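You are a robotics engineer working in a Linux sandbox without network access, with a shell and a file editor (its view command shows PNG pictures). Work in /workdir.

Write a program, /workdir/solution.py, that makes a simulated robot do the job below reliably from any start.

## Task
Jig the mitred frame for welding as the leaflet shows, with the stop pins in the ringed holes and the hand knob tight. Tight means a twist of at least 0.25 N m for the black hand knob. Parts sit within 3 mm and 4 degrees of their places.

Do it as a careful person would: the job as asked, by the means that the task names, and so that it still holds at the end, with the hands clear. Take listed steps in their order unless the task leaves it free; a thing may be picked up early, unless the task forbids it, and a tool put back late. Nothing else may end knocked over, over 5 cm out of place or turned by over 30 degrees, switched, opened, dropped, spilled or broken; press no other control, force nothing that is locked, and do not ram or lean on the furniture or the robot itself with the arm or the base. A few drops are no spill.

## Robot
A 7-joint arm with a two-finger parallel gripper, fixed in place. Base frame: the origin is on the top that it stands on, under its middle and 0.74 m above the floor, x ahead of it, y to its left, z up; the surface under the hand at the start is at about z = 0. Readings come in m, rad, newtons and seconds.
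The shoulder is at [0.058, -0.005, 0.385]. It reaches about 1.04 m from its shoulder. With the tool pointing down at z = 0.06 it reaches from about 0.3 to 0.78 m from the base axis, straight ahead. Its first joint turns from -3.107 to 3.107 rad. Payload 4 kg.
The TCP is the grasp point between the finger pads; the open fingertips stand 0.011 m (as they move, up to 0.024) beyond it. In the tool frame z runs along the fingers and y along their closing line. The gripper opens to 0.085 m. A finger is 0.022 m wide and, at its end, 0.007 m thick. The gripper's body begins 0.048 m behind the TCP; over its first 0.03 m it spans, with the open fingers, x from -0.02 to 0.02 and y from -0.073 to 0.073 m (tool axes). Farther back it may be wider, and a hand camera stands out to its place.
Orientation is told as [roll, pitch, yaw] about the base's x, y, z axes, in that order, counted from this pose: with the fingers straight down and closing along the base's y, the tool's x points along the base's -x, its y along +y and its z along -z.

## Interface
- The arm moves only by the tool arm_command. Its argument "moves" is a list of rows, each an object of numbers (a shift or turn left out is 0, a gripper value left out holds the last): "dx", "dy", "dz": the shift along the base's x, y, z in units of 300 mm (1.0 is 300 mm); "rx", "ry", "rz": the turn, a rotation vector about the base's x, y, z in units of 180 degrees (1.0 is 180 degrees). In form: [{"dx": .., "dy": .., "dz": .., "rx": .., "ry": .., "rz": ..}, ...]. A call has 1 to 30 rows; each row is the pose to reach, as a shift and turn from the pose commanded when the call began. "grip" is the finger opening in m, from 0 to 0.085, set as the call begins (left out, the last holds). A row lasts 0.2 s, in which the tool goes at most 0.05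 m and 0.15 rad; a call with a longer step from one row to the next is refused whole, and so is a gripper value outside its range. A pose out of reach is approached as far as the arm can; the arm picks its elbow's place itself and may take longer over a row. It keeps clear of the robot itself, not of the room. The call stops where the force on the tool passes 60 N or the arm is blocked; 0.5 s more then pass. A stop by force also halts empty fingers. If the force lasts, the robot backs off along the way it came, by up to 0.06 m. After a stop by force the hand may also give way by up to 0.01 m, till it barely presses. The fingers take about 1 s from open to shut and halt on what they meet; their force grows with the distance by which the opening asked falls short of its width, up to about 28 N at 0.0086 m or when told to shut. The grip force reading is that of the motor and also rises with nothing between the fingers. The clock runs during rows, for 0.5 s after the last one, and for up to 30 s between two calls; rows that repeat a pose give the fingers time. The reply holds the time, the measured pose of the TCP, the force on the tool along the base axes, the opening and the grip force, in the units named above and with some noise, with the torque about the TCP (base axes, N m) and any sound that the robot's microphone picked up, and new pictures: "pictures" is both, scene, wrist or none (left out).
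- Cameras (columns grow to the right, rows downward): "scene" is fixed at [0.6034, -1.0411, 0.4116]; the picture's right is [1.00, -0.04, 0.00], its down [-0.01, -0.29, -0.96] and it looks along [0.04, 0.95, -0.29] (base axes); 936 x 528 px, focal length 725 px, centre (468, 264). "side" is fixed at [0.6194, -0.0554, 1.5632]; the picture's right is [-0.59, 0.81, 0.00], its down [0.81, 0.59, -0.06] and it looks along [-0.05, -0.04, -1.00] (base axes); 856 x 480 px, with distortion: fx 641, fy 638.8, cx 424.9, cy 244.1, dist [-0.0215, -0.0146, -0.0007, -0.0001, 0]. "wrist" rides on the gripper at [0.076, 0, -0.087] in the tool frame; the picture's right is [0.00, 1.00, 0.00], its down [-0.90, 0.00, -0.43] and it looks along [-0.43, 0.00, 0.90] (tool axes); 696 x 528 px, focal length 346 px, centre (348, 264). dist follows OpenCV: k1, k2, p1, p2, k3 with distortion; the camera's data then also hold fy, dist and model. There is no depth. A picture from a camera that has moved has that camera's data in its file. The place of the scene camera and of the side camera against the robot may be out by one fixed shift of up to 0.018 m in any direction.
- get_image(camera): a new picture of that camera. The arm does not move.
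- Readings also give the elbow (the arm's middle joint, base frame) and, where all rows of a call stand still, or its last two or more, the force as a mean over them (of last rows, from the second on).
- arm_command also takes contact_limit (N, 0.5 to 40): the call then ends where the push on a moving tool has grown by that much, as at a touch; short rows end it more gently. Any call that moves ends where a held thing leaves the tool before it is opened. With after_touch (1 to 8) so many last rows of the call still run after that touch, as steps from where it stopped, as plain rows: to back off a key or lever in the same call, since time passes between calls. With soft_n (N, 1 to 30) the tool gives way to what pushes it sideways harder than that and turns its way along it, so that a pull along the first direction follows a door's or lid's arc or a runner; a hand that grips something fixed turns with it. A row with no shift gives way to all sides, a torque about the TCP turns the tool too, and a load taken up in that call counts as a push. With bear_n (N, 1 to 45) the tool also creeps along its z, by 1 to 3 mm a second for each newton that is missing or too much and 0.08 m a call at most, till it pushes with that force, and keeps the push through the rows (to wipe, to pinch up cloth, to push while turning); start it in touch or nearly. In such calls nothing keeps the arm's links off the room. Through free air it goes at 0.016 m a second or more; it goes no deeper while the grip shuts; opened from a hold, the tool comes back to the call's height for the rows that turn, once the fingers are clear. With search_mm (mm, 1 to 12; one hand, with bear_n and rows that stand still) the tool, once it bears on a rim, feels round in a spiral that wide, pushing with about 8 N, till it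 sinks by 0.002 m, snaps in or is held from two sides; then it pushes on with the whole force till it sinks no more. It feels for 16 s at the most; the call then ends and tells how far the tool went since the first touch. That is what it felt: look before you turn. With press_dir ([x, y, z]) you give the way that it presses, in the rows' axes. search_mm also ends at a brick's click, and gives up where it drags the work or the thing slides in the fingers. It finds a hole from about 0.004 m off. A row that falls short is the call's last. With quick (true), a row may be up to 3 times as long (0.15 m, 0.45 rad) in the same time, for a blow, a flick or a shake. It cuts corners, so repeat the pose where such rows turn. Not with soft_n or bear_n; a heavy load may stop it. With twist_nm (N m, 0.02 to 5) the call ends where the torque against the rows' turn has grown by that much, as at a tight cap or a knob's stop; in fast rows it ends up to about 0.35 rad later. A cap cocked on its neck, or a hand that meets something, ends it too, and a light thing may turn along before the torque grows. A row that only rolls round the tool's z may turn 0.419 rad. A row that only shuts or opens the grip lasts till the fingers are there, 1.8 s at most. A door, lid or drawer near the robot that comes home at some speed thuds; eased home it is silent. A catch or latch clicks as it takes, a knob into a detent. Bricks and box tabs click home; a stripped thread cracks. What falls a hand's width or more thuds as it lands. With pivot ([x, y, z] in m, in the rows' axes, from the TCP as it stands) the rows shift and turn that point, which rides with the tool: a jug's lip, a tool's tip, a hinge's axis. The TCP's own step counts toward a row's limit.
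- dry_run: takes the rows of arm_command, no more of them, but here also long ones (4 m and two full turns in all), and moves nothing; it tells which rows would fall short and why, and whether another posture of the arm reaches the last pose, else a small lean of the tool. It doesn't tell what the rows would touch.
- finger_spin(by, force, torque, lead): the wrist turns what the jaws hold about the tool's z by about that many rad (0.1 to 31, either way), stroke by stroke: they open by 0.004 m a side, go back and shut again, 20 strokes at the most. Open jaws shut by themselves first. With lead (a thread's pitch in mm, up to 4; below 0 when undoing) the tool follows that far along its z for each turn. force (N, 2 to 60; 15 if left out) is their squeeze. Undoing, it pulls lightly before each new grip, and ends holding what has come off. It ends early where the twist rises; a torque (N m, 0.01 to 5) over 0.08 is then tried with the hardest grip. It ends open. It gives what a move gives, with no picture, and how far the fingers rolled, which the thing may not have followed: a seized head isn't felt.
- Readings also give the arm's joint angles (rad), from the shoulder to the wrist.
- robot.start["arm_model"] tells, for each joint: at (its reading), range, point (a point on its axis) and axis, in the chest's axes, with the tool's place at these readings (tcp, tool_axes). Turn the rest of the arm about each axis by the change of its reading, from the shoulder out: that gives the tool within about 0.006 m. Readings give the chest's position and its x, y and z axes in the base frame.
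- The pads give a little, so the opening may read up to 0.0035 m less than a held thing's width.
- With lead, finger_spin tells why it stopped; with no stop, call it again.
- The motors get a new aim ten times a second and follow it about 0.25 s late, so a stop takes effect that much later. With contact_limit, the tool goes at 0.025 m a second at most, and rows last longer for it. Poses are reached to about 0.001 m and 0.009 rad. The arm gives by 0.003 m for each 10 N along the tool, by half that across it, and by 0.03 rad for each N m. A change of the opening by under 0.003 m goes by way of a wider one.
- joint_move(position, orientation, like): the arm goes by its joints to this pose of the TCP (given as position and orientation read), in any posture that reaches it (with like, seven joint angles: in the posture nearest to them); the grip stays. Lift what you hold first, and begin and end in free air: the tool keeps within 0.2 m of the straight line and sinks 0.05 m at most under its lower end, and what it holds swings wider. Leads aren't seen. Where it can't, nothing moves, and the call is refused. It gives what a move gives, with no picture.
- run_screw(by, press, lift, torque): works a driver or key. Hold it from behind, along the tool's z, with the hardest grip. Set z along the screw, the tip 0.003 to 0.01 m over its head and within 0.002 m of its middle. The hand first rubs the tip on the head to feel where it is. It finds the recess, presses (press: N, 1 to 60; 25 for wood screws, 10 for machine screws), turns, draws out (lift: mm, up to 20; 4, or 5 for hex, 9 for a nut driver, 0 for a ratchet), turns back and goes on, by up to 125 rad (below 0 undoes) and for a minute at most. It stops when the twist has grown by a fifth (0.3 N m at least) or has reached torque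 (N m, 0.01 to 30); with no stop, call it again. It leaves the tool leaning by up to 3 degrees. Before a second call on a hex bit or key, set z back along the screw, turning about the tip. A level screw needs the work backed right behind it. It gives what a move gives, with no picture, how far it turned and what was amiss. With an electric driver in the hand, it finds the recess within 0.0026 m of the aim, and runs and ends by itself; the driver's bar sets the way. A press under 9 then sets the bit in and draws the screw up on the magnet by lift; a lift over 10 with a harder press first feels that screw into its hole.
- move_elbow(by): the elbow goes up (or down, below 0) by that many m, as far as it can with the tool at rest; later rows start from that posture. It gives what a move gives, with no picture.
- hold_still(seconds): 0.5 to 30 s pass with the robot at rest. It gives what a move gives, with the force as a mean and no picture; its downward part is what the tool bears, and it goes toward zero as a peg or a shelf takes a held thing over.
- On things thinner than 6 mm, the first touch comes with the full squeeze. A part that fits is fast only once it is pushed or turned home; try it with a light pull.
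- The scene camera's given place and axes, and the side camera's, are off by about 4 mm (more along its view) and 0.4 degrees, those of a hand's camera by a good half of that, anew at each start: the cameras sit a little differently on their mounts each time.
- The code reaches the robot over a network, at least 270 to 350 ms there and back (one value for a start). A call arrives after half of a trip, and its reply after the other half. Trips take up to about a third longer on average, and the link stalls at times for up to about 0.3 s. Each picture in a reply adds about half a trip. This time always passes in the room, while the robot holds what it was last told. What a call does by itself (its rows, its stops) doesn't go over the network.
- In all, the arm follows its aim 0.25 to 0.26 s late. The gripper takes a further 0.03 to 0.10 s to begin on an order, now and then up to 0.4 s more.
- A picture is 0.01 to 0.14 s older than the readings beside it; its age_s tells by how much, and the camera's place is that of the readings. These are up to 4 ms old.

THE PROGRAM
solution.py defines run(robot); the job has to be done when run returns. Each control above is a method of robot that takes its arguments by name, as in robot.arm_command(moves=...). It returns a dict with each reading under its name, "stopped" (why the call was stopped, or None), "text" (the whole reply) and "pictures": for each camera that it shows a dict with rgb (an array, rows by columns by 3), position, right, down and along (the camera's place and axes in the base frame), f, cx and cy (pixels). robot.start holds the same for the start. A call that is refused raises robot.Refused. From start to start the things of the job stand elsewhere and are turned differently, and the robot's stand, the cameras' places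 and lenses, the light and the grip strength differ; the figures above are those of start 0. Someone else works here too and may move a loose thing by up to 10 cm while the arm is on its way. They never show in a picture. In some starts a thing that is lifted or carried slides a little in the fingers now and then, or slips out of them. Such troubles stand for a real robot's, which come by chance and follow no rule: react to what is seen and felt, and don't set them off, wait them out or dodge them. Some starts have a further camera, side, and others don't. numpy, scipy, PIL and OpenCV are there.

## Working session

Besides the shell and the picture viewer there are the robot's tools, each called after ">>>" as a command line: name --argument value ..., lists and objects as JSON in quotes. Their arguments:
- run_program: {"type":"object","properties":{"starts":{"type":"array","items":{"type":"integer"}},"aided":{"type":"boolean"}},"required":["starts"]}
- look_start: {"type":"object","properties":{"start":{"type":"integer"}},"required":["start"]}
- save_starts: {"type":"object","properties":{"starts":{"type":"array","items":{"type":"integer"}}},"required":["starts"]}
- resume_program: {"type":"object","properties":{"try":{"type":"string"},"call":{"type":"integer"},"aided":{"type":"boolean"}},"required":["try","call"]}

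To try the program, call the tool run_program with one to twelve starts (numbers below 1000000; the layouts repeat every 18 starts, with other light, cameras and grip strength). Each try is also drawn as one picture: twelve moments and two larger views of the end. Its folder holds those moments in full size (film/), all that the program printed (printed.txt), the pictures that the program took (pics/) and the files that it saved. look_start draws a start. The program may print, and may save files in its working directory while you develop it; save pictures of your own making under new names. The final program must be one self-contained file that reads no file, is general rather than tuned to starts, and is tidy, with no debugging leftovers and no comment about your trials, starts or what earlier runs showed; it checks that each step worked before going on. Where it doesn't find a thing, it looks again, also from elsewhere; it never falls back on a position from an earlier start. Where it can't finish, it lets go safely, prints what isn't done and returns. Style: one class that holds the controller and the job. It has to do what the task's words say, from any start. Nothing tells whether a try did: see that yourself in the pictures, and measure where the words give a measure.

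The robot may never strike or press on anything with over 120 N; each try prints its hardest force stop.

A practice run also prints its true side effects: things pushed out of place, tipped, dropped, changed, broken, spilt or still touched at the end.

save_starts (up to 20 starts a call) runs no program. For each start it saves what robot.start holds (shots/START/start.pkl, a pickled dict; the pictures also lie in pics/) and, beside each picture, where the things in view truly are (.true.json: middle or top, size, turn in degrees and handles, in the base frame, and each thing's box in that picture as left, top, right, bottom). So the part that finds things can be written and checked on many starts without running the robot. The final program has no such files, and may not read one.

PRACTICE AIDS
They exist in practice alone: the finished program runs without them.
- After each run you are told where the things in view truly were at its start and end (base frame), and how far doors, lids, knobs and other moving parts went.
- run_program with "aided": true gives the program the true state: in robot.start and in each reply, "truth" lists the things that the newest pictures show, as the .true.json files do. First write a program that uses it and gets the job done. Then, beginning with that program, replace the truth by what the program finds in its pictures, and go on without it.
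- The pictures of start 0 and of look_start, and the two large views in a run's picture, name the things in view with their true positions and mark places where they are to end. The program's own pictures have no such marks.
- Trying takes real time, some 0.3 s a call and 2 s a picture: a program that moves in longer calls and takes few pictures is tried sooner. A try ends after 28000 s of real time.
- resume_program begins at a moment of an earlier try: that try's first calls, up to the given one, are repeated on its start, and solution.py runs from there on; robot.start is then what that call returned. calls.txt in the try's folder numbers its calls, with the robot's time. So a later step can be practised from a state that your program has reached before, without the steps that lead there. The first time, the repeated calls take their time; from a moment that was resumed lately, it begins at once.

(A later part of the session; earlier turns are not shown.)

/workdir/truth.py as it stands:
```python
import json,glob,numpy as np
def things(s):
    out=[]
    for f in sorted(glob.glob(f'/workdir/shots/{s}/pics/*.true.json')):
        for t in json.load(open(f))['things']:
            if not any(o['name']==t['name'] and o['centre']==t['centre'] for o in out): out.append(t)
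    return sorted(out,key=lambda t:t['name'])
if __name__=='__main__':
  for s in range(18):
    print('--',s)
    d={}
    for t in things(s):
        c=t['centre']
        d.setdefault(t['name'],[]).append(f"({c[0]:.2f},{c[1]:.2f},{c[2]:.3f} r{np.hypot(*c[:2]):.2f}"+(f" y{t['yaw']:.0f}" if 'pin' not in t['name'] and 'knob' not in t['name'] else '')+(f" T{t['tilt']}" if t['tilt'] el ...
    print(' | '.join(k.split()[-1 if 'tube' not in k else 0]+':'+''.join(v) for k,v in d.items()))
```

```bash
cd /workdir && cat src/b_vision.py src/c_class.py
```

```text
# ---------------------------------------------------------------- vision

def log_colours(rgb):
    """Log red/green, log blue/green and log green: the first two don't change with shade."""
    red, green, blue = np.moveaxis(np.log(cv2.GaussianBlur(rgb.astype(np.float32), (0, 0), 0.7) + 6), -1, 0)
    return red - green, blue - green, green


def table_tint(pictures):
    """The commonest tint among the well lit pixels, which is that of the table."""
    redness, blueness, light = np.concatenate([np.reshape(log_colours(rgb[::4, ::4]), (3, -1)) for rgb in pictures], 1)
    tints = np.c_[redness, blueness][light > np.log(70)]
    counts, reds, blues = np.histogram2d(*tints.T, bins=50, range=((-0.4, 0.6), (-0.8, 0.2)))
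    i, j = np.unravel_index(np.argmax(cv2.blur(counts, (3, 3))), counts.shape)
    return np.median(tints[np.hypot(*(tints - (reds[i], blues[j])).T) < 0.08], 0)


def colour_maps(rgb, tint):
    """For each colour of thing a mask of its pixels, and a map that falls off at its edges."""
    redness, blueness, light = log_colours(rgb)
    glare = (rgb[..., 1] > 244) & (blueness < min(-0.08, tint[1] + 0.15))
    lit, white = light > np.log(22), light > np.log(225)
    redness, blueness = redness - tint[0], blueness - tint[1]
    table = (np.hypot(redness, blueness) < 0.07) & (light > np.log(60))
    light = light - (np.median(light[table]) if table.sum() > 2000 else np.log(160))
    grey = (blueness > 0.12) & (redness < -0.045)
    brass = ((blueness < -0.16) | glare) & (redness < 0.28) & lit
    masks = {'table': table, 'brass': brass | (binary_fill_holes(brass) & white), 'steel': grey & (light > -0.7),
             'black': grey | (light < -1.3), 'pale': grey & (light > -0.35),
             'red': (redness > 0.33) & (blueness > -0.3) & lit, 'ring': (blueness < 0.13) & (light > -0.7),
             'brown': (blueness > 0.055) & (np.abs(redness - 0.05) < 0.12) & (light > -1.5)}
    greyness = np.clip(blueness / 0.25, 0, 1)
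    return masks, dict(masks, steel=np.float16(greyness + 1.5 * light), black=np.float16(greyness - 1.2 * light),
                       red=np.float16(masks['red'] * np.clip(2 + light, 0, 1.5)))


def project(view, points):
    """Pixel places and depths of points; those behind the camera land far outside the picture."""
    local = apply(inverse(view.eye), points)
    depth = local[..., 2:]
    return np.where(depth > 0.01, view.centre + view.f * local[..., :2] / np.maximum(depth, 0.01), -1e5), depth[..., 0]


def sample(image, pixels):
    """The nearest pixels' values, and 0 outside the picture."""
    u, v = np.moveaxis(np.rint(pixels).astype(int), -1, 0)
    inside = (u >= 0) & (u < image.shape[1]) & (v >= 0) & (v < image.shape[0])
    return image[np.where(inside, v, 0), np.where(inside, u, 0)] * inside


def covered(view, solids, grow=2):
    """The pixels that the solids cover."""
    mask = np.zeros(view.rgb.shape[:2], np.uint8)
    for solid in solids:
        pixels, depth = project(view, skin([solid], max(solid[1].max() / 4, 0.008)))
        if (depth > 0.01).sum() > 2:
            cv2.fillConvexPoly(mask, cv2.convexHull(np.rint(pixels[depth > 0.01]).astype(np.int32)), 1)
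    return cv2.dilate(mask, np.ones((2 * grow + 1, 2 * grow + 1), np.uint8)) > 0


def votes(view, colour, lookalikes, screens):
    """+1 where a pixel has the colour, -1 where it hasn't, and 0 where it can't tell."""
    coloured = view.masks[colour]
    unsure = ~view.clear | covered(view, lookalikes) | (covered(view, screens) & ~coloured)
    return np.where(unsure, 0, np.where(coloured, 1, -1)).astype(np.int8)


def evidence(views, ballots, points):
    """The mean vote, from -1 to 1, of the views that can tell about each point."""
    cast = np.array([sample(ballot, project(view, points)[0]) for view, ballot in zip(views, ballots)])
    return cast.sum(0) / np.maximum(np.abs(cast).sum(0), 1)


def ring_centres(view, height):
    """Where the yellow rings in a view lie, if they lie at that height."""
    contours, links = cv2.findContours(view.masks['brass'].astype(np.uint8), cv2.RETR_CCOMP, cv2.CHAIN_APPROX_NONE)
    centres = []
    for contour, link in zip(contours, links[0] if contours else ()):
        if link[2] >= 0:
            rays = np.c_[(contour[:, 0] - view.centre) / view.f, np.ones(len(contour))] @ view.eye[:3, :3].T
            rim = view.eye[:2, 3] + rays[:, :2] * (height - view.eye[2, 3]) / rays[:, 2:]
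            if np.abs(np.hypot(*(rim - rim.mean(0)).T) - 0.0165).max() < 0.004:
                centres.append(rim.mean(0))
    return centres


def lattice(low, high, cell):
    """A grid of level places, indexed by x and then y."""
    return np.stack(np.meshgrid(*(np.arange(a, b, cell) for a, b in zip(low, high)), indexing='ij'), -1)


def inset(polygon, places):
    """How far inside a convex polygon the places lie."""
    outward = unit((np.roll(polygon, -1, 0) - polygon)[:, ::-1] * (1, -1))
    return np.min(np.sum(polygon * outward, 1) - places[..., :2] @ outward.T, -1)


def footprints(views, ballots, size, heights, area, cell=0.003):
    """Yield level poses in the area, best first, at which a prism of that size and span of heights fits the votes."""
    grid = lattice(area.min(0) - size[0] / 2, area.max(0) + size[0] / 2, cell)
    found = np.min([evidence(views, ballots, np.insert(grid, 2, z, -1)) for z in heights], 0)
    half = np.array(size) / 2
    stride = max(1, int(half[1] / cell / 4) + 1)
    seeds = np.argwhere(cv2.blur(found, (2 * stride + 1,) * 2)[::stride, ::stride] > 0.3) * stride
    seeds = seeds[inset(area, grid[seeds[:, 0], seeds[:, 1]]) > 0]
    along, across = np.linspace(-1, 1, 4 + int(half[0] / half[1])), np.linspace(-1, 1, 4)
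    inside = np.array(list(product(along, across))) * (half - 0.004)
    around = np.array([(a, s) for a in along for s in (-1, 1)] + [(s, a) for a in 2 * list(across) for s in (-1, 1)])
    around = np.where(np.abs(around) == 1, around * (half + 0.008), around * half)
    yaws = np.linspace(0, np.pi, 1 if size[0] == size[1] else int(half[0] / 0.0025), endpoint=False)
    scores = np.zeros((len(seeds), len(yaws)))
    for i, yaw in enumerate(yaws):
        axes = turn(Z * yaw)[:2, :2].T / cell
        scores[:, i] = (sample(found.T, seeds[:, None] + inside @ axes).mean(1)
                        - 0.7 * np.maximum(sample(found.T, seeds[:, None] + around @ axes), 0).mean(1))
    places = grid[seeds[:, 0], seeds[:, 1]]
    while scores.size and scores.max() > 0.35:
        seed, i = np.unravel_index(scores.argmax(), scores.shape)
        pose = shift(*places[seed]) @ turn(Z * yaws[i])
        scores[(np.abs((places - places[seed]) @ pose[:2, :2]) < half + 0.005).all(1)] = 0
        yield pose


def outline(view, hulls, pose, spacing=3.0):
    """Points along the outline of a thing in the picture, and the outward pixel normals there."""
    shapes = []
    for hull in hulls:
        corners = apply(pose, hull)
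        pixels, depth = project(view, corners)
        if depth.min() < 0.011:
            return np.zeros((0, 3)), np.zeros((0, 2))
        order = cv2.convexHull(pixels.astype(np.float32), returnPoints=False)[:, 0]
        order = np.r_[order, order[0]]
        sides = np.diff(pixels[order], axis=0)
        shapes.append((corners[order], pixels[order][:-1], np.hypot(*sides.T), unit(sides[:, ::-1] * (1, -1))))
    points, normals = [], []
    for shape in shapes:
        corners, _, lengths, outward = shape
        run = np.r_[0, np.cumsum(lengths)]
        at = np.arange(spacing / 2, run[-1], max(spacing, run[-1] / 400))
        side = np.searchsorted(run, at) - 1
        here = corners[side] + ((at - run[side]) / lengths[side])[:, None] * (corners[side + 1] - corners[side])
        free = np.ones(len(at), bool)
        for other in shapes:
            if other is not shape:
                free &= ((project(view, here)[0][:, None] - other[1]) * other[3]).sum(-1).max(1) > 1.5
        points.append(here[free])
        normals.append(outward[side][free])
    return np.vstack(points), np.vstack(normals)


def edges(view, hulls, colour, pose, reach, screens):
    """Seek the real edge across the expected outline.

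    Gives the visible outline points, the direction in space in which each shows a shift, how far
    off the edge was found (nan where none was), the size of a pixel there, and the visible share.
    """
    points, normals = outline(view, hulls, pose)
    pixels, depth = project(view, points)
    seen = sample(view.clear, pixels - 4 * normals) & sample(view.clear, pixels + 4 * normals)
    seen[seen] = ~blocked(view.eye[:3, 3], points[seen], screens)
    points, normals, pixels, grain = points[seen], normals[seen], pixels[seen], depth[seen] / view.f
    if not seen.any():
        return points, points, grain, grain, 0.0

    def profile(image, offsets):
        places = pixels[:, None] + offsets[..., None] * normals[:, None]
        return map_coordinates(image, (places[..., 1], places[..., 0]), np.float32, order=1, mode='nearest')

    span = max(2.5, reach / np.median(grain))
    offsets = np.arange(-span - 2.5, span + 2.75, 0.5)
    level = profile(view.maps[colour].astype(np.float32), offsets[None])
    drop = (level[:, :-10] + level[:, 2:-8] - level[:, 8:-2] - level[:, 10:]) / 2
    best = np.argmax(drop * (1 - 0.35 * np.abs(offsets[5:-5]) / span), 1)
    found = drop[np.arange(len(best)), best] > 0.5
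    offset = offsets[5:-5][best]
    near = np.arange(-2.5, 2.6, 0.5)
    for _ in range(2):
        colours = np.stack([profile(view.rgb[..., c], offset[:, None] + near) for c in range(3)], -1)
        change = unit(colours[:, -3:].sum(1) - colours[:, :3].sum(1))
        slope = np.maximum(np.sum(np.diff(colours, axis=1) * change[:, None], -1), 1e-3) ** 2
        offset = offset + slope @ (near[1:] - 0.25) / slope.sum(1)
    lean = np.sum(normals * (pixels - view.centre), 1) / view.f
    directions = np.c_[normals, -lean] @ view.eye[:3, :3].T
    return points, directions, np.where(found, offset * grain, np.nan), grain, seen.mean()


def robust_step(rows, misses, grain, reach, spread, so_far):
    """The least squares step for edge misses, blind to outliers and held by a prior of that spread."""
    found = np.isfinite(misses)
    rows, misses, noise = rows[found], misses[found], 1.5 * grain[found]
    width, step = np.maximum(reach / 3, 0.7 * grain[found]), np.zeros(len(spread))
    for _ in range(4):
        weighted = rows.T / (noise ** 2 * (1 + ((misses - rows @ step) / width) ** 2) ** 2)
        step = np.linalg.solve(weighted @ rows + np.diag(spread ** -2.0), weighted @ misses - so_far / spread ** 2)
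    return step


def fit(views, hulls, colour, pose, spread, reach=0.006, screens=(), axes=np.eye(3)):
    """Fit a thing's outline to the pictures; spread is the prior on its shift and turn along the axes.

    Gives the pose, the share of the visible outline that lies on edges, and how many views' worth was visible.
    """
    total, spread = np.zeros(6), np.array(spread, float)
    for within in np.geomspace(reach, 0.0015, 5):
        found = [edges(view, hulls, colour, pose, within, screens) for view in views]
        points, directions, misses, grain = (np.concatenate([one[i] for one in found]) for i in range(4))
        rows = np.c_[directions @ axes, np.cross(points - pose[:3, 3], directions) @ axes]
        step = robust_step(rows, misses, grain, within, spread, total)
        total += step
        pose = moved(pose, np.r_[axes @ step[:3], axes @ step[3:]])
    on_edge = 1 / (1 + ((np.nan_to_num(misses, nan=1.0) - rows @ step) / np.maximum(1.5 * grain, 0.0012)) ** 4)
    return pose, on_edge.sum() / max(len(on_edge), 1), sum(one[4] for one in found)


class Trouble(Exception):
    """A step didn't go as planned."""


class FrameJigger:
    """Drives the arm, keeps a model of the bench, and does the job."""

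    def __init__(self, robot):
        self.robot = robot
        self.reading = robot.start
        self.aim = self.pose
        picture = robot.start['pictures']['wrist']
        camera = frame(np.column_stack([picture[k] for k in ('right', 'down', 'along')]), picture['position'])
        self.nominal_mount = inverse(self.pose) @ camera
        self.mount = self.nominal_mount
        self.tint = None
        self.plate = None
        self.table = 0.0
        self.fixtures = {'stand': STAND}
        self.parts = []
        self.overview = []
        self.held = None

    @property
    def pose(self):
        """The measured pose of the TCP."""
        axes = Rotation.from_euler('xyz', self.reading['orientation']).as_matrix()
        return frame(axes, self.reading['position']) @ DOWN
```

```bash
cd /workdir && cat src/d_see.py; cat dv.py; cat tmp/v1.py; cat tmp/v3.py
```

```text
    # ------------------------------------------------------------ seeing

    def solids(self, without=()):
        """All that is known to stand on the bench, bar the parts named."""
        return (sum(self.fixtures.values(), [])
                + [solid for part in self.parts if not any(part is other for other in without)
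                   for solid in placed(part.pose, MODELS[part.kind].solids)])

    def develop(self, view):
        """Give a view its camera pose, its colour maps and the mask of what the fingers leave clear."""
        view.eye = view.hand @ self.mount
        view.masks, view.maps = colour_maps(view.rgb, self.tint)
        view.clear = ~covered(view, placed(view.hand, finger_solids(view.opening)), 4)
        view.clear[[0, -1]] = view.clear[:, [0, -1]] = False

    def find_plate(self, views):
        """Match the pattern of the ringed holes to the rings in the views."""
        centres = np.reshape([centre for view in views for centre in ring_centres(view, PLATE_TOP)], (-1, 2))
        best = 3.0
        for yaw in np.radians(np.arange(0, 180, 1.5) if len(centres) else []):
            pattern = RINGED_HOLES @ turn(Z * yaw)[:2, :2].T
            places = (centres[:, None] - pattern).reshape(-1, 2)
            misses = np.linalg.norm((places[:, None] + pattern)[:, :, None] - centres, axis=-1).min(-1)
            scores = np.exp(-(misses / 0.008) ** 2).sum(1)
            if scores.max() > best:
                best, pose = scores.max(), shift(*places[scores.argmax()], PLATE_TOP) @ turn(Z * yaw)
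                self.plate = pose if pose[:2, 1] @ pose[:2, 3] > 0 else pose @ turn(Z * np.pi)
        if self.plate is None:
            raise Trouble('the plate was not found')

    def calibrate(self, views):
        """Refine the plate's pose and the camera's mounting together, on the rings."""
        spread, total = np.r_[0.01, 0.01, 0.002, 0.05, [0.002] * 3, [0.004] * 3], np.zeros(10)
        screens = STAND + self.fixtures.get('leaflet', [])
        for reach in (0.004, 0.003, 0.002, 0.0015, 0.0015):
            rows, misses, grains = [], [], []
            for view in views:
                points, directions, miss, grain, _ = edges(view, MODELS['plate'].hulls, 'ring', self.plate, reach, screens)
                axes = view.eye[:3, :3]
                rows.append(np.c_[directions, np.cross(points - self.plate[:3, 3], directions)[:, 2],
                                  -directions @ axes, -np.cross(points - view.eye[:3, 3], directions) @ axes])
                misses.append(miss)
                grains.append(grain)
            step = robust_step(np.vstack(rows), np.hstack(misses), np.hstack(grains), reach, spread, total)
            total += step
            self.plate = moved(self.plate, np.r_[step[:3], 0, 0, step[3]])
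            self.mount = self.mount @ shift(*step[4:7]) @ turn(step[7:])
            for view in views:
                view.eye = view.hand @ self.mount
        self.table = self.plate[2, 3] - PLATE_TOP
        self.fixtures['plate'] = placed(self.plate, MODELS['plate'].solids)

    def find_leaflet(self, views):
        """Find the leaflet, which leans behind the plate."""
        bench = self.plate @ shift(z=-PLATE_TOP)
        ballots = [votes(view, 'pale', STAND + self.fixtures['plate'], []) for view in views]
        ticks = np.linspace(-1, 1, 6)
        inside = np.array([(0.198 * x, 0.14 * y, 0) for x in ticks for y in ticks])
        around = np.array([(0.225 * x, 0.167 * y, 0) for x in ticks for y in ticks if max(abs(x), abs(y)) == 1])
        places = np.array(list(product(np.arange(-0.5, 0.5, 0.015), np.arange(0.15, 0.5, 0.015), [0])))
        guesses = []
        for yaw in np.radians(np.arange(-30, 31, 4)):
            points = apply(turn(Z * yaw) @ LEAFLET_FACE, np.r_[inside, around])
            found = evidence(views, ballots, apply(bench, places[:, None] + points))
            scores = found[:, :len(inside)].mean(1) - found[:, len(inside):].mean(1)
            guesses.append((scores.max(), bench @ shift(*places[scores.argmax()]) @ turn(Z * yaw)))
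        score, pose = max(guesses, key=lambda guess: guess[0])
        if score < 0.6:
            raise Trouble('the leaflet was not found')
        self.leaflet = fit(views, MODELS['leaflet'].hulls, 'pale', pose, LEVEL, 0.015, self.fixtures['plate'])[0]
        self.fixtures['leaflet'] = placed(self.leaflet, MODELS['leaflet'].solids)

    def find_bench(self, views):
        """Outline the table top. A wall rises from its edge behind the leaflet."""
        grid = np.insert(lattice((-0.3, -1.2), (1.3, 1.2), 0.01), 2, self.table, -1)
        ballots = [votes(view, 'table', [], self.solids()) for view in views]
        wood = cv2.morphologyEx(np.uint8(evidence(views, ballots, grid) > 0.3), cv2.MORPH_OPEN, np.ones((3, 3)))
        bench = self.plate @ shift(z=-PLATE_TOP)
        under = distance(grid, placed(bench, [box((-0.25, -0.2, -0.01), (0.25, 0.2, 0.01))])) < 0
        labels = cv2.connectedComponents(wood | under)[1]
        top = grid[labels == labels[under][0]]
        self.bench = cv2.convexHull(np.float32(top[:, :2]))[:, 0]
        wall = apply(inverse(bench), top)[:, 1].max() - 0.01
        self.fixtures['wall'] = placed(bench, [box((-1.5, wall, 0), (1.5, wall + 0.3, 1.2))])

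    def ballots(self, views, colour, without=()):
        """The views' votes for a further thing of this colour; the look of what is already known doesn't count."""
        screens = [solid for name, solids in self.fixtures.items() if name != 'wall' for solid in solids]
        lookalikes = {'brass': placed(self.plate, [post(0.017, -0.001, 0, *hole) for hole in RINGED_HOLES]),
                      'red': []}.get(colour, screens) + self.fixtures['leaflet']
        for part in self.parts:
            if not any(part is other for other in without):
                shape = MODELS[part.kind]
                alike = shape.colour == colour or colour == 'black'
                (lookalikes if alike else screens).extend(placed(part.pose, shape.solids))
        return [votes(view, colour, lookalikes, screens) for view in views]

    def measure(self, views, kind, pose, screens, reach=0.007):
        """Fit a part as lying flat on what is under it, unless a free fit suits the pictures clearly better."""
        shape = MODELS[kind]
        free = fit(views, shape.hulls, shape.colour, pose, FREE, reach, screens)
        up = free[0][2, :3]
        nearest = max([Z, -Z] + ([unit(up * (1, 1, 0))] if kind == 'pin' else []), key=lambda axis: axis @ up)
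        flat = moved(free[0], np.r_[0, 0, 0, tilt_between(free[0][:3, :3] @ nearest, Z)])
        lowest = apply(flat, shape.skin)[:, 2].min() - self.table
        floor = min(shape.floors, key=lambda z: abs(z - lowest))
        flat = fit(views, shape.hulls, shape.colour, shift(z=floor - lowest) @ flat, LEVEL, 0.004, screens)
        return free if free[1] > flat[1] + shape.doubt else flat

    def lacking(self, kind):
        return MODELS[kind].count - sum(part.kind == kind for part in self.parts)

    def seek(self, views, floor=0.0):
        """Add to the model the parts that the views show and that it lacks."""
        height = self.table + floor
        for colour in ('brass', 'steel', 'red', 'black'):
            kinds = [kind for kind in PARTS if MODELS[kind].colour == colour and self.lacking(kind)]
            if not kinds:
                continue
            ballots, screens, finds = self.ballots(views, colour), self.solids(), []
            for kind, (size, heights, rests) in ((kind, way) for kind in kinds for way in RESTS[kind]):
                places = footprints(views, ballots, size, np.add(heights, height), self.bench)
                for place, rest in product(islice(places, self.lacking(kind) + 3), rests):
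                    pose, share, _ = self.measure(views, kind, shift(z=height) @ place @ rest, screens)
                    core = MODELS[kind].core
                    beyond = core.mean(0) + np.outer((-1.4, -1.25, 1.25, 1.4), X) * size[0] / 2
                    overrun = np.maximum(evidence(views, ballots, apply(pose, beyond)), 0).mean() * (colour == 'steel')
                    finds.append((share * evidence(views, ballots, apply(pose, core)).mean() - 0.6 * overrun, kind, pose))
            for merit, kind, pose in sorted(finds, key=lambda find: -find[0]):
                core = apply(pose, MODELS[kind].core)
                if (self.lacking(kind) and merit > 0.35 and np.mean(distance(core, self.solids()) < 0.001) < 0.15
                        and evidence(views, ballots, core).mean() > 0.5):
                    self.parts.append(SimpleNamespace(kind=kind, pose=pose, slot=None, share=merit, seen=0))
                    ballots = self.ballots(views, colour)

    def find_rack(self, views):
        ballots = self.ballots(views, 'brown')
        size, heights, (rest,) = RESTS['rack'][0]
        for place in islice(footprints(views, ballots, size, heights, self.bench, 0.005), 3):
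            pose, share, _ = fit(views, MODELS['rack'].hulls, 'brown', shift(z=self.table) @ place @ rest, LEVEL, 0.012,
                                 self.solids())
            if share > 0.35:
                self.fixtures['rack'] = placed(pose, MODELS['rack'].solids)
                return

import sys,pickle,time,glob,numpy as np
sys.path.insert(0,'/workdir')
from mont import mont
np.set_printoptions(suppress=True,linewidth=200,precision=1)
def source(parts='abcdefghij'): return ''.join(open(f).read() for f in sorted(glob.glob('/workdir/src/*.py')) if f.split('/')[-1][0] in parts)
def load(parts='abcdefghij'):
    import os
    g={}; s=source(parts); f=f'/tmp/_all{os.getpid()}.py'; open(f,'w').write(s); exec(compile(s,f,'exec'),g)
    return g
import sys; sys.path.insert(0,'/workdir')
from dv import *
globals().update(load())
from truth import things
from devlib import CAMR,CAMP
def survey(s):
    L=pickle.load(open(f'runs/010_start{s}/log.pkl','rb')); V=[]
    for n,k,r in L:
        if 'position' in r: prev=r
        if n=='get_image':
            p=r['pictures']['wrist']; eye=frame(np.c_[p['right'],p['down'],p['along']],p['position'])
            V.append(SimpleNamespace(rgb=p['rgb'],eye=eye,hand=eye@inverse(frame(CAMR,CAMP)),f=p['f'],centre=np.array([p['cx'],p['cy']]),opening=0.0))
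    tint=table_tint([v.rgb for v in V])
    
    return V
def draw(v,items,im=None,k=1):
    im=cv2.resize(v.rgb[...,::-1].copy(),None,fx=k,fy=k,interpolation=cv2.INTER_CUBIC) if im is None else im
    for hulls,pose,c in items:
        for u in project(v,outline(v,hulls,pose,2./k)[0])[0]:
            u=np.rint((u+0.5)*k-0.5).astype(int)
            if 0<=u[0]<im.shape[1] and 0<=u[1]<im.shape[0]: im[u[1],u[0]]=c
    return im
def classes(v):
    im=v.rgb[...,::-1]//3
    for k,c in (('brown',(40,80,140)),('grey',(160,90,90)),('pale',(255,255,255)),('brass',(0,255,255)),('red',(0,0,255))): im[v.maps[k]]=c
    im[~v.clear]=im[~v.clear]//2+(0,60,0); return im.astype(np.uint8)
if __name__=='__main__':
    V=survey(18); W=survey(25)
    mont([classes(v) for v in (V[1],V[3],V[5],V[6],W[1],W[2])],'tmp/m.jpg',3,0.9)
from v1 import *
g=load('abcd'); globals().update(g)
def setup(s):
    L=pickle.load(open(f'runs/010_start{s}/log.pkl','rb'))
    J=FrameJigger(SimpleNamespace(start=L[0][2])); V=survey(s)
    J.mount=J.nominal_mount=frame(CAMR,CAMP); J.tint=table_tint([v.rgb for v in V])
    for v in V: J.develop(v)
    return J,V
if __name__=='__main__':
  for s in map(int,sys.argv[1:]):
    J,V=setup(s); t=time.time(); ts=[]
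    J.find_plate(V); ts.append(time.time()-t); J.calibrate(V); ts.append(time.time()-t); J.find_leaflet(V); J.find_bench(V); ts.append(time.time()-t); J.find_rack(V); ts.append(time.time()-t)
    J.seek(V); ts.append(time.time()-t)
    P=inverse(J.plate); T=things(s-18)
    print(s,np.array(ts))
    lf=[t for t in T if 'leaf' in t['name']]

    o=[]
    for p in J.parts:
        t=min([t for t in T if p.kind in t['name']],key=lambda t:np.linalg.norm(t['centre']-p.pose[:3,3]))
        e=(p.pose[:3,3]-t['centre'])*1000; tilt=np.degrees(np.arccos(min(1,p.pose[2,2])))
        dy=(np.degrees(heading(p.pose[:3,0]))-t['yaw']+180)%360-180
        o.append(f"{p.kind}({e[0]:.1f},{e[1]:.1f},{e[2]:.1f}"+(f" t{tilt:.0f}/{t['tilt']}" if tilt>.5 or t['tilt'] else '')+(f" y{dy:.1f}" if p.kind in('long','short','bridge') else '')+f" q{p.share:.2f})")
    print('  ',len(o),' '.join(o))
    pickle.dump((J.plate,J.mount,J.fixtures,J.parts,J.leaflet),open(f'tmp/world{s}.pkl','wb'))
```

```bash
cd /workdir && cat devlib.py truth.py solution.py; python3 truth.py | cut -c1-900
```

```text
import numpy as np, cv2, time
from scipy.spatial.transform import Rotation as Rot
R0=np.diag([-1.,1,-1])
CAMP=np.array([0.076,0,-0.087]); CAMR=np.array([[0,1,0],[-0.9021,0,-0.4316],[-0.4316,0,0.9021]]).T
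def unit(v): v=np.array(v,float); return v/np.linalg.norm(v)
def Rz(a): return Rot.from_rotvec([0,0,a]).as_matrix()
def down(yaw): return Rz(yaw)@R0
def pose_of(r): return np.array(r['position']), Rot.from_euler('xyz',r['orientation']).as_matrix()@R0
class Dev:
    def __init__(s,robot):
        s.robot=robot; s.r=robot.start; s.p,s.R=pose_of(s.r)
    def rows(s,p,R,step=0.045,ang=0.14):
        d=np.array(p)-s.p; rv=Rot.from_matrix(R@s.R.T).as_rotvec()
        n=max(1,int(np.ceil(max(np.linalg.norm(d)/step,np.linalg.norm(rv)/ang))))
        return d,rv,n
    def row(s,d,rv): return dict(zip(('dx','dy','dz','rx','ry','rz'),[float(x) for x in np.r_[d/0.3,rv/np.pi]]))
    def go(s,p,R=None,step=0.045,ang=0.14,hold=0,**kw):
        R=s.R if R is None else R
        while True:
            d,rv,n=s.rows(p,R,step,ang); m=min(n,30-hold)
            rows=[s.row(d*i/n,rv*i/n) for i in range(1,m+1)]; rows+=rows[-1:]*hold
            k=dict(kw)
            if m<n: k.pop('pictures',None)
            s.r=s.robot.arm_command(moves=rows,**k)
            s.p=s.p+d*m/n; s.R=Rot.from_rotvec(rv*m/n).as_matrix()@s.R
            if s.r['stopped']:
                s.p,s.R=pose_of(s.r); return s.r
            if m==n: return s.r
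    def campose(s,c,target,up=None):
        z=unit(np.array(target)-c)
        up=np.array([0,0,1.]) if up is None else np.array(up,float)
        x=unit(np.cross(z,up)); y=np.cross(z,x)
        return np.c_[x,y,z]
    def look(s,c,target,imgdown):
        c=np.array(c,float); z=unit(np.array(target)-c); y=np.array(imgdown,float); y=unit(y-z*(y@z)); x=np.cross(y,z)
        R=np.c_[x,y,z]@CAMR.T
        return c-R@CAMP,R
    def err(s):
        p,R=pose_of(s.r); return ((p-s.p)*1000).round(1), (Rot.from_matrix(R@s.R.T).as_rotvec()*1000).round(1)

import pickle
class Log:
    """Wraps the robot and keeps every reply."""
    def __init__(s,robot):
        s._r=robot; s.start=robot.start; s.Refused=robot.Refused; s.items=[('start',{},robot.start)]
    def __getattr__(s,n):
        f=getattr(s._r,n)
        def g(**kw):
            r=f(**kw); s.items.append((n,kw,r)); return r
        return g
    def save(s): pickle.dump(s.items,open('log.pkl','wb'))
def rpy(R): return [float(x) for x in Rot.from_matrix(R@R0.T).as_euler('xyz')]
def proj(p,X):
    X=np.asarray(X,float); C=np.c_[p['right'],p['down'],p['along']]; c=(X-p['position'])@C
    return np.stack([p['cx']+p['f']*c[...,0]/c[...,2],p['cy']+p['f']*c[...,1]/c[...,2]],-1)
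def corr(p,d):
    C=np.c_[p['right'],p['down'],p['along']]; q=dict(p); q['position']=p['position']+C@d[:3]; C=C@Rot.from_rotvec(d[3:]).as_matrix()
    q['right'],q['down'],q['along']=C.T; return q
def back(p,uv,z):
    uv=np.asarray(uv,float); C=np.c_[p['right'],p['down'],p['along']]
    d=np.stack([(uv[...,0]-p['cx'])/p['f'],(uv[...,1]-p['cy'])/p['f'],np.ones(uv.shape[:-1])],-1)@C.T
    return p['position']+d*((z-p['position'][2])/d[...,2])[...,None]
def rect(pic,o,ex,ey,xr,yr,res=0.0002,grid=10,gamma=0.7):
    a=np.arange(xr[0]/1000,xr[1]/1000,res); b=np.arange(yr[1]/1000,yr[0]/1000,-res)
    A,B=np.meshgrid(a,b); X=np.array(o)+A[...,None]*np.array(ex)+B[...,None]*np.array(ey)
    uv=proj(pic,X).astype(np.float32)
    im=cv2.remap(pic['rgb'][...,::-1].copy(),uv[...,0],uv[...,1],cv2.INTER_CUBIC)
    im=(255*(im/255.)**gamma).astype(np.uint8)
    for v in range(-(-xr[0]//grid)*grid,xr[1],grid):
        x=int(round((v-xr[0])/1000/res)); im[::4,x]=(0,255,0); cv2.putText(im,str(v),(x-10,12),0,0.4,(255,0,255),1)
    for v in range(-(-yr[0]//grid)*grid,yr[1],grid):
        y=min(im.shape[0]-1,int(round((yr[1]-v)/1000/res))); im[y,::4]=(0,255,0); cv2.putText(im,str(v),(0,y),0,0.4,(255,0,255),1)
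    return im
def _rz(a):
    c,s=np.cos(a),np.sin(a); o=np.zeros_like(a); return np.stack([c,-s,o,s,c,o,o,o,o+1],-1).reshape(a.shape+(3,3))
def _ry(a):
    c,s=np.cos(a),np.sin(a); o=np.zeros_like(a); return np.stack([c,o,s,o,o+1,o,-s,o,c],-1).reshape(a.shape+(3,3))
SH=np.array([0.06,0,0.385]); L1,L2,L3=0.4212,0.3144,0.3095
LIM=np.array([[-3.05433, 3.05433], [-2.19911, 2.19911], [-3.05433, 3.05433], [0.03491, 2.53073], [-3.05433, 3.05433], [-2.04204, 2.04204], [-3.05433, 3.05433]])
def wrap(a): return (a+np.pi)%(2*np.pi)-np.pi
def ik(p,R,psi):
    psi=np.atleast_1d(np.array(psi,float)); w=np.array(p)-L3*R[:,2]-SH; d=np.linalg.norm(w)
    if d>L1+L2-0.002: return np.zeros((0,7))
    u=w/d; a=(L1**2-L2**2+d*d)/(2*d); h=np.sqrt(L1**2-a*a); up=unit(np.array([0,0,1])-u*u[2]); side=np.cross(up,u)
    e=a*u+h*(np.cos(psi)[:,None]*up+np.sin(psi)[:,None]*side)
    q1=np.arctan2(e[:,1],e[:,0]); q2=np.arccos(e[:,2]/L1); A=_rz(q1)@_ry(q2)
    f=np.einsum('nji,nj->ni',A,w-e); q3=-np.arctan2(f[:,1],f[:,0]); q4=np.arccos(np.clip(f[:,2]/L2,-1,1))
    M=np.swapaxes(A@_rz(-q3)@_ry(q4),1,2)@R@np.diag([-1.,-1,1])
    q5=-np.arctan2(M[:,1,2],M[:,0,2]); q6=np.arccos(np.clip(M[:,2,2],-1,1)); q7=-np.arctan2(M[:,2,1],-M[:,2,0])
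    return np.r_[np.c_[q1,q2,q3,q4,q5,q6,q7],np.c_[q1,q2,q3,q4,wrap(q5+np.pi),-q6,wrap(q7+np.pi)]]
def margin(q): return np.minimum(q-LIM[:,0],LIM[:,1]-q).min(-1)
class Dev2(Dev):
    def sync(s): s.p,s.R=pose_of(s.r)
    def go(s,p,R=None,**kw):
        r=Dev.go(s,p,R,**kw)
        for k in r:
            if k.startswith('out of'): print('SHORT',r[k]); s.sync()
        return r
    def jm(s,p,R,psis=np.radians(np.arange(-60,61,10))):
        q=ik(p,R,psis); c=np.minimum(margin(q),0.5)-0.1*np.abs(np.r_[psis,psis])-0.02*np.abs(q-s.r['joint angles']).sum(1); q=q[np.argmax(c)]
        t=s.r['time_s']
        s.r=s.robot.joint_move(position=[float(x) for x in p],orientation=rpy(R),like=[float(x) for x in q]); s.p,s.R=np.array(p,float),R
        print('jm',round(s.r['time_s']-t,1),s.err(),q.round(2),s.r['joint angles'],s.r['stopped'])
    def show(s,tag=''):
        r=s.r; print(tag,r['time_s'],*s.err(),'F',r['contact_force'],'T',r['ft_torque'],'w',r['width'],r['finger_force'],{k:str(v)[:150] for k,v in r.items() if k not in ('text','time_s','position','orientation','contact_force','ft_torque','width','finger_force','elbow','truth','pictures','arm_model','stopped') and not k.startswith(('joint','chest'))})
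def settle(d,p,R,tol=0.0004,n=5,verbose=False):
    p=np.array(p,float)
    for i in range(n):
        pm,Rm=pose_of(d.r); e=p-pm; er=Rot.from_matrix(R@Rm.T).as_rotvec()
        if verbose: print('  settle',(e*1000).round(1),(er*1000).round(1))
        if np.linalg.norm(e)<tol and np.linalg.norm(er)<0.005: return
        d.go(d.p+e,Rot.from_rotvec(er).as_matrix()@d.R,hold=1)
import json,glob,numpy as np
def things(s):
    out=[]
    for f in sorted(glob.glob(f'/workdir/shots/{s}/pics/*.true.json')):
        for t in json.load(open(f))['things']:
            if not any(o['name']==t['name'] and o['centre']==t['centre'] for o in out): out.append(t)
    return sorted(out,key=lambda t:t['name'])
if __name__=='__main__':
  for s in range(18):
    print('--',s)
    d={}
    for t in things(s):
        c=t['centre']
        d.setdefault(t['name'],[]).append(f"({c[0]:.2f},{c[1]:.2f},{c[2]:.3f} r{np.hypot(*c[:2]):.2f}"+(f" y{t['yaw']:.0f}" if 'pin' not in t['name'] and 'knob' not in t['name'] else '')+(f" T{t['tilt']}" if t['tilt'] else '')+")")
    print(' | '.join(k.split()[-1 if 'tube' not in k else 0]+':'+''.join(v) for k,v in d.items()))
import sys,os; sys.path.insert(0,'/workdir')
from devlib import *
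np.set_printoptions(suppress=True,linewidth=200)
def run(robot):
    robot=Log(robot); d=Dev2(robot); t0=time.time()
    def view(az,r,tilt,z=0.46):
        R=Rz(np.radians(az))@Rot.from_rotvec([0,-np.radians(tilt),0]).as_matrix()@down(np.pi)
        c=np.array([0.06,0,z])+Rz(np.radians(az))@[r,0,0]; p=c-R@CAMP
        q=ik(p,R,0.)[0]
        try: r=robot.joint_move(position=[float(x) for x in p],orientation=rpy(R),like=[float(x) for x in q])
        except robot.Refused as e: print('refused',az,r,tilt,e); return
        if r['stopped']: print(r['stopped'])
        robot.get_image(camera='wrist')
    try:
        d.go([d.p[0],d.p[1],0.38],grip=0.0)
        s=1 if d.p[1]>0 else -1
        for az in (60,20,-20,-60): view(s*az,0.42,3)
        for az in (-66,-33,0,33,66): view(s*az,0.52,35)
    finally: robot.save(); print('real',round(time.time()-t0),robot.items[-1][2]['time_s'])
-- 0
knob:(0.25,0.07,0.014 r0.26) | leaflet:(0.63,0.17,0.133 r0.65 y-43) | long:(0.69,-0.29,0.013 r0.75 y50)(0.87,-0.34,0.013 r0.94 y67) | bridge:(0.15,0.20,0.017 r0.25 y-50) | short:(0.43,-0.24,0.013 r0.50 y11)(0.79,-0.04,0.013 r0.79 y-123) | pin:(0.24,0.17,0.012 r0.29 T90)(0.39,0.35,0.030 r0.53)(0.18,0.33,0.030 r0.37)(0.39,0.21,0.030 r0.44 T23)(0.33,0.32,0.030 r0.46)(0.29,0.14,0.030 r0.33)
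-- 1
knob:(0.39,-0.14,0.014 r0.41) | long:(0.69,-0.28,0.013 r0.75 y47)(0.83,-0.27,0.013 r0.88 y56) | bridge:(0.15,0.20,0.017 r0.25 y-45) | short:(0.61,-0.16,0.013 r0.63 y55)(0.72,-0.15,0.013 r0.74 y56) | pin:(0.48,0.26,0.030 r0.55)(0.39,0.37,0.030 r0.54)(0.13,0.31,0.030 r0.34)(0.56,0.10,0.030 r0.56)(0.29,-0.11,0.030 r0.31)(0.39,0.21,0.030 r0.44)
-- 2
knob:(0.38,-0.14,0.014 r0.40) | leaflet:(0.68,0.23,0.133 r0.71 y-52) | long:(0.71,-0.26,0.013 r0.76 y45)(0.86,-0.30,0.013 r0.91 y6) | pen:(0.38,0.57,0.009 r0.68 y-60) | bridge:(0.16,0.20,0.017 r0.25 y-45) | short:(0.60,0.07,0.013 r0.60 y-45)(0.62,-0.21,0.013 r0.66 y-121) | pin:(0.35,0.18,0.031 r0.39 T7)(0.34,0.30,0.030 r0.45)(0.24,0.08,0.030 r0.26)(0.51,0.16,0.030 r0.54)(0.19,0.34,0.030 r0.38)(0.28,0.40,0.030 r0.48)
-- 3
knob:(0.19,0.47,0.014 r0.51) | leaflet:(0.63,0.31,0.133 r0.70 y-47) | long:(0.70,-0.03,0.013 r0.71 y-129)(0.84,-0.13,0.013 r0.85 y-169) | bridge:(0.09,0.27,0.017 r0.28 y-45) | short:(0.42,-0.18,0.013 r0.46 y-154)(0.57,-0.30,0.013 r0.64 y153) | pin:(0.35,0.30,0.030 r0.46)(0.31,0.34,0.030 r0.46)(0.40,0.45,0.030 r0.60)(0.31,0.48,0.030 r0.57)(0.44,0.29,0.030 r0.53)(0.34,0.40,0.030 r0.53)
-- 4
knob:(0.12,0.36,0.014 r0.38) | leaflet:(0.64,0.23,0.133 r0.68 y-92) | long:(0.30,-0.08,0.013 r0.32 y-3)(0.20,-0.21,0.013 r0.29 y157) | bridge:(0.25,0.63,0.017 r0.68 y-90) | short:(0.26,0.07,0.013 r0.27 y164)(0.37,-0.01,0.013 r0.37 y1) | pin:(0.56,0.50,0.030 r0.76)(0.35,0.73,0.030 r0.81)(0.49,0.23,0.030 r0.54)(0.23,0.47,0.030 r0.52)(0.28,0.49,0.030 r0.56)(0.47,0.44,0.030 r0.65)
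-- 5
knob:(0.01,0.37,0.014 r0.37) | leaflet:(0.59,0.23,0.133 r0.64 y-40) | long:(0.64,-0.12,0.013 r0.65 y43)(0.69,-0.27,0.013 r0.74 y68) | bridge:(0.01,0.27,0.017 r0.27 y-45) | short:(0.51,-0.03,0.013 r0.51 y45)(0.48,-0.14,0.013 r0.50 y57) | pin:(0.25,0.40,0.030 r0.47)(0.12,0.25,0.030 r0.28)(0.28,0.47,0.030 r0.55)(0.15,0.51,0.030 r0.53)(0.17,0.20,0.013 r0.27 T90)(0.32,0.37,0.030 r0.49)
-- 6
knob:(0.30,-0.04,0.014 r0.31) | leaflet:(0.61,0.22,0.133 r0.65 y-45) | long:(0.67,-0.15,0.013 r0.69 y48)(0.69,-0.29,0.013 r0.75 y40) | bridge:(0.09,0.27,0.017 r0.28 y-45) | short:(0.54,-0.04,0.013 r0.54 y44)(0.56,-0.14,0.013 r0.58 y52) | pin:(0.34,0.32,0.030 r0.47)(0.38,0.37,0.030 r0.53)(0.06,0.37,0.030 r0.37)(0.21,0.23,0.030 r0.31)(0.10,0.40,0.013 r0.42 T90)(0.15,0.48,0.030 r0.51)
-- 7
knob:(0.17,-0.06,0.014 r0.18) | leaflet:(0.57,-0.31,0.133 r0.65 y-86) | long:(0.29,-0.63,0.013 r0.69 y1)(0.17,-0.73,0.013 r0.75 y-17) | bridge:(0.20,0.08,0.017 r0.22 y-90) | short:(0.30,-0.47,0.013 r0.56 y14)(0.38,-0.58,0.013 r0.70 y-179) | pin:(0.30,0.17,0.012 r0.35 T90)(0.35,0.12,0.030 r0.37)(0.43,-0.13,0.030 r0.45)(0.44,-0.01,0.030 r0.44)(0.42,-0.22,0.030 r0.47)(0.48,0.07,0.030 r0.48)
-- 8
knob:(0.41,0.64,0.014 r0.76) | leaflet:(0.64,0.16,0.133 r0.66 y-94) | long:(0.38,-0.17,0.013 r0.42 y2)(0.20,-0.27,0.013 r0.33 y179) | bridge:(0.25,0.53,0.017 r0.59 y-90) | short:(0.23,-0.04,0.013 r0.24 y-26)(0.37,-0.12,0.013 r0.39 y-3) | pin:(0.36,0.37,0.030 r0.51)(0.50,0.41,0.030 r0.65)(0.59,0.55,0.030 r0.81)(0.47,0.29,0.030 r0.55)(0.48,0.48,0.030 r0.68)(0.19,0.32,0.030 r0.37)
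-- 9
knob:(0.18,0.07,0.014 r0.19) | long:(0.63,-0.17,0.013 r0.66 y46)(0.75,-0.19,0.013 r0.78 y-133) | bridge:(0.09,0.27,0.017 r0.28 y-45) | short:(0.52,-0.10,0.013 r0.53 y58)(0.53,-0.20,0.013 r0.57 y41) | pin:(0.38,0.35,0.030 r0.51)(0.36,0.42,0.030 r0.55)(0.51,0.18,0.030 r0.54)(0.24,0.34,0.034 r0.42)(0.33,0.29,0.030 r0.44 T23)(0.27,0.43,0.030 r0.50)
-- 10
knob:(0.48,0.61,0.014 r0.78) | long:(0.36,-0.08,0.013 r0.37 y0)(0.34,-0.20,0.013 r0.39 y-9) | bridge:(0.25,0.63,0.017 r0.68 y-90) | short:(0.32,0.04,0.013 r0.32 y7)(0.42,-0.02,0.013 r0.42 y5) | pin:(0.23,0.49,0.030 r0.55)(0.32,0.53,0.030 r0.62)(0.47,0.24,0.030 r0.53)(0.18,0.70,0.030 r0.72)(0.39,0.48,0.030 r0.62)(0.43,0.77,0.030 r0.88)
-- 11
knob:(0.15,0.30,0.014 r0.34) | leaflet:(0.65,0.25,0.133 r0.70 y-45) | long:(0.75,-0.25,0.013 r0.79 y41)(0.88,-0.28,0.013 r0.92 y70) | bridge:(0.15,0.20,0.017 r0.25 y-45) | short:(0.56,-0.19,0.013 r0.59 y-147)(0.63,-0.22,0.013 r0.67 y55) | pin:(0.36,-0.13,0.030 r0.38)(0.39,0.40,0.030 r0.55)(0.53,0.17,0.030 r0.55)(0.38,0.27,0.030 r0.46)(0.27,0.38,0.030 r0.47)(0.28,0.13,0.012 r0.30 T90)
-- 12
knob:(0.47,0.14,0.014 r0.49) | leaflet:(0.64,-0.43,0.133 r0.77 y-86) | long:(0.20,-0.68,0.013 r0.71 y0)(0.30,-0.80,0.013 r0.85 y31) | bridge:(0.25,0.03,0.017 r0.25 y-90) | short:(0.24,-0.59,0.013 r0.64 y-11)(0.10,-0.45,0.013 r0.46 y-52) | pin:(0.52,0.01,0.030 r0.52)(0.49,-0.34,0.030 r0.60)(0.50,-0.07,0.030 r0.51)(0.32,0.12,0.030 r0.34)(0.48,-0.20,0.030 r0.52)(0.27,-0.09,0.030 r0.29)
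-- 13
knob:(0.35,-0.16,0.014 r0.39) | leaflet:(0.73,0.08,0.133 r0.74 y-54) | long:(0.72,-0.30,0.013 r0.78 y46)(0.87,-0.31,0.013 r0.92 y-156) | bridge:(0.19,0.16,0.017 r0.25 y-45) | short:(0.65,-0.16,0.013 r0.67 y25)(0.69,-0.25,0.013 r0.74 y39) | pin:(0.27,0.24,0.034 r0.36)(0.38,0.14,0.030 r0.41)(0.23,0.31,0.030 r0.38)(0.48,0.39,0.030 r0.61)(0.31,-0.11,0.030 r0.33)(0.43,0.29,0.030 r0.52)
-- 14
knob:(0.13,0.44,0.014 r0.46) | leaflet:(0.65,0.27,0.133 r0.70 y-46) | long:(0.65,-0.16,0.013 r0.67 y48)(0.76,-0.17,0.013 r0.78 y37) | bridge:(0.09,0.27,0.017 r0.28 y-45) | short:(0.58,-0.06,0.013 r0.58 y58)(0.55,-0.18,0.013 r0.58 y48) | pin:(0.35,0.35,0.030 r0.50)(0.37,0.30,0.030 r0.48)(0.23,-0.06,0.030 r0.23)(0.43,0.23,0.030 r0.49)(0.52,0.15,0.030 r0.54)(0.27,0.38,0.030 r0.46)
-- 15
knob:(0.19,0.03,0.014 r0.19) | leaflet:(0.63,0.28,0.133 r0.69 y-48) | long:(0.58,-0.24,0.013 r0.63 y45)(0.69,-0.32,0.013 r0.75 y-129) | bridge:(0.09,0.27,0.017 r0.28 y-45) | short:(0.54,-0.10,0.013 r0.55 y29)(0.62,-0.12,0.013 r0.63 y47) | pin:(0.40,0.46,0.030 r0.61)(0.24,0.49,0.030 r0.55)(0.34,0.43,0.030 r0.55)(0.40,0.30,0.030 r0.50)(0.42,0.23,0.030 r0.48)(0.24,0.20,0.030 r0.32)
-- 16
knob:(0.24,0.01,0.014 r0.24) | leaflet:(0.67,0.24,0.133 r0.71 y-46) | long:(0.77,-0.15,0.013 r0.79 y41)(0.69,-0.33,0.013 r0.77 y37) | bridge:(0.15,0.20,0.017 r0.25 y-45) | short:(0.78,-0.40,0.013 r0.88 y66)(0.55,-0.20,0.013 r0.58 y-164) | pin:(0.46,0.24,0.030 r0.52)(0.56,0.15,0.030 r0.58)(0.40,0.40,0.030 r0.57)(0.38,0.33,0.030 r0.51)(0.24,0.38,0.030 r0.45)(0.32,0.33,0.030 r0.46)
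-- 17
knob:(0.35,0.42,0.014 r0.55) | leaflet:(0.63,0.28,0.133 r0.69 y-46) | long:(0.72,-0.20,0.013 r0.75 y51)(0.79,-0.33,0.013 r0.86 y-117) | bridge:(0.12,0.23,0.017 r0.26 y-46) | short:(0.67,-0.05,0.013 r0.67 y38)(0.52,-0.25,0.013 r0.57 y85) | pin:(0.26,0.44,0.030 r0.51)(0.35,0.29,0.030 r0.46)(0.49,0.20,0.030 r0.53)(0.10,0.34,0.030 r0.36)(0.24,0.18,0.030 r0.29)(0.56,0.14,0.030 r0.58)
```

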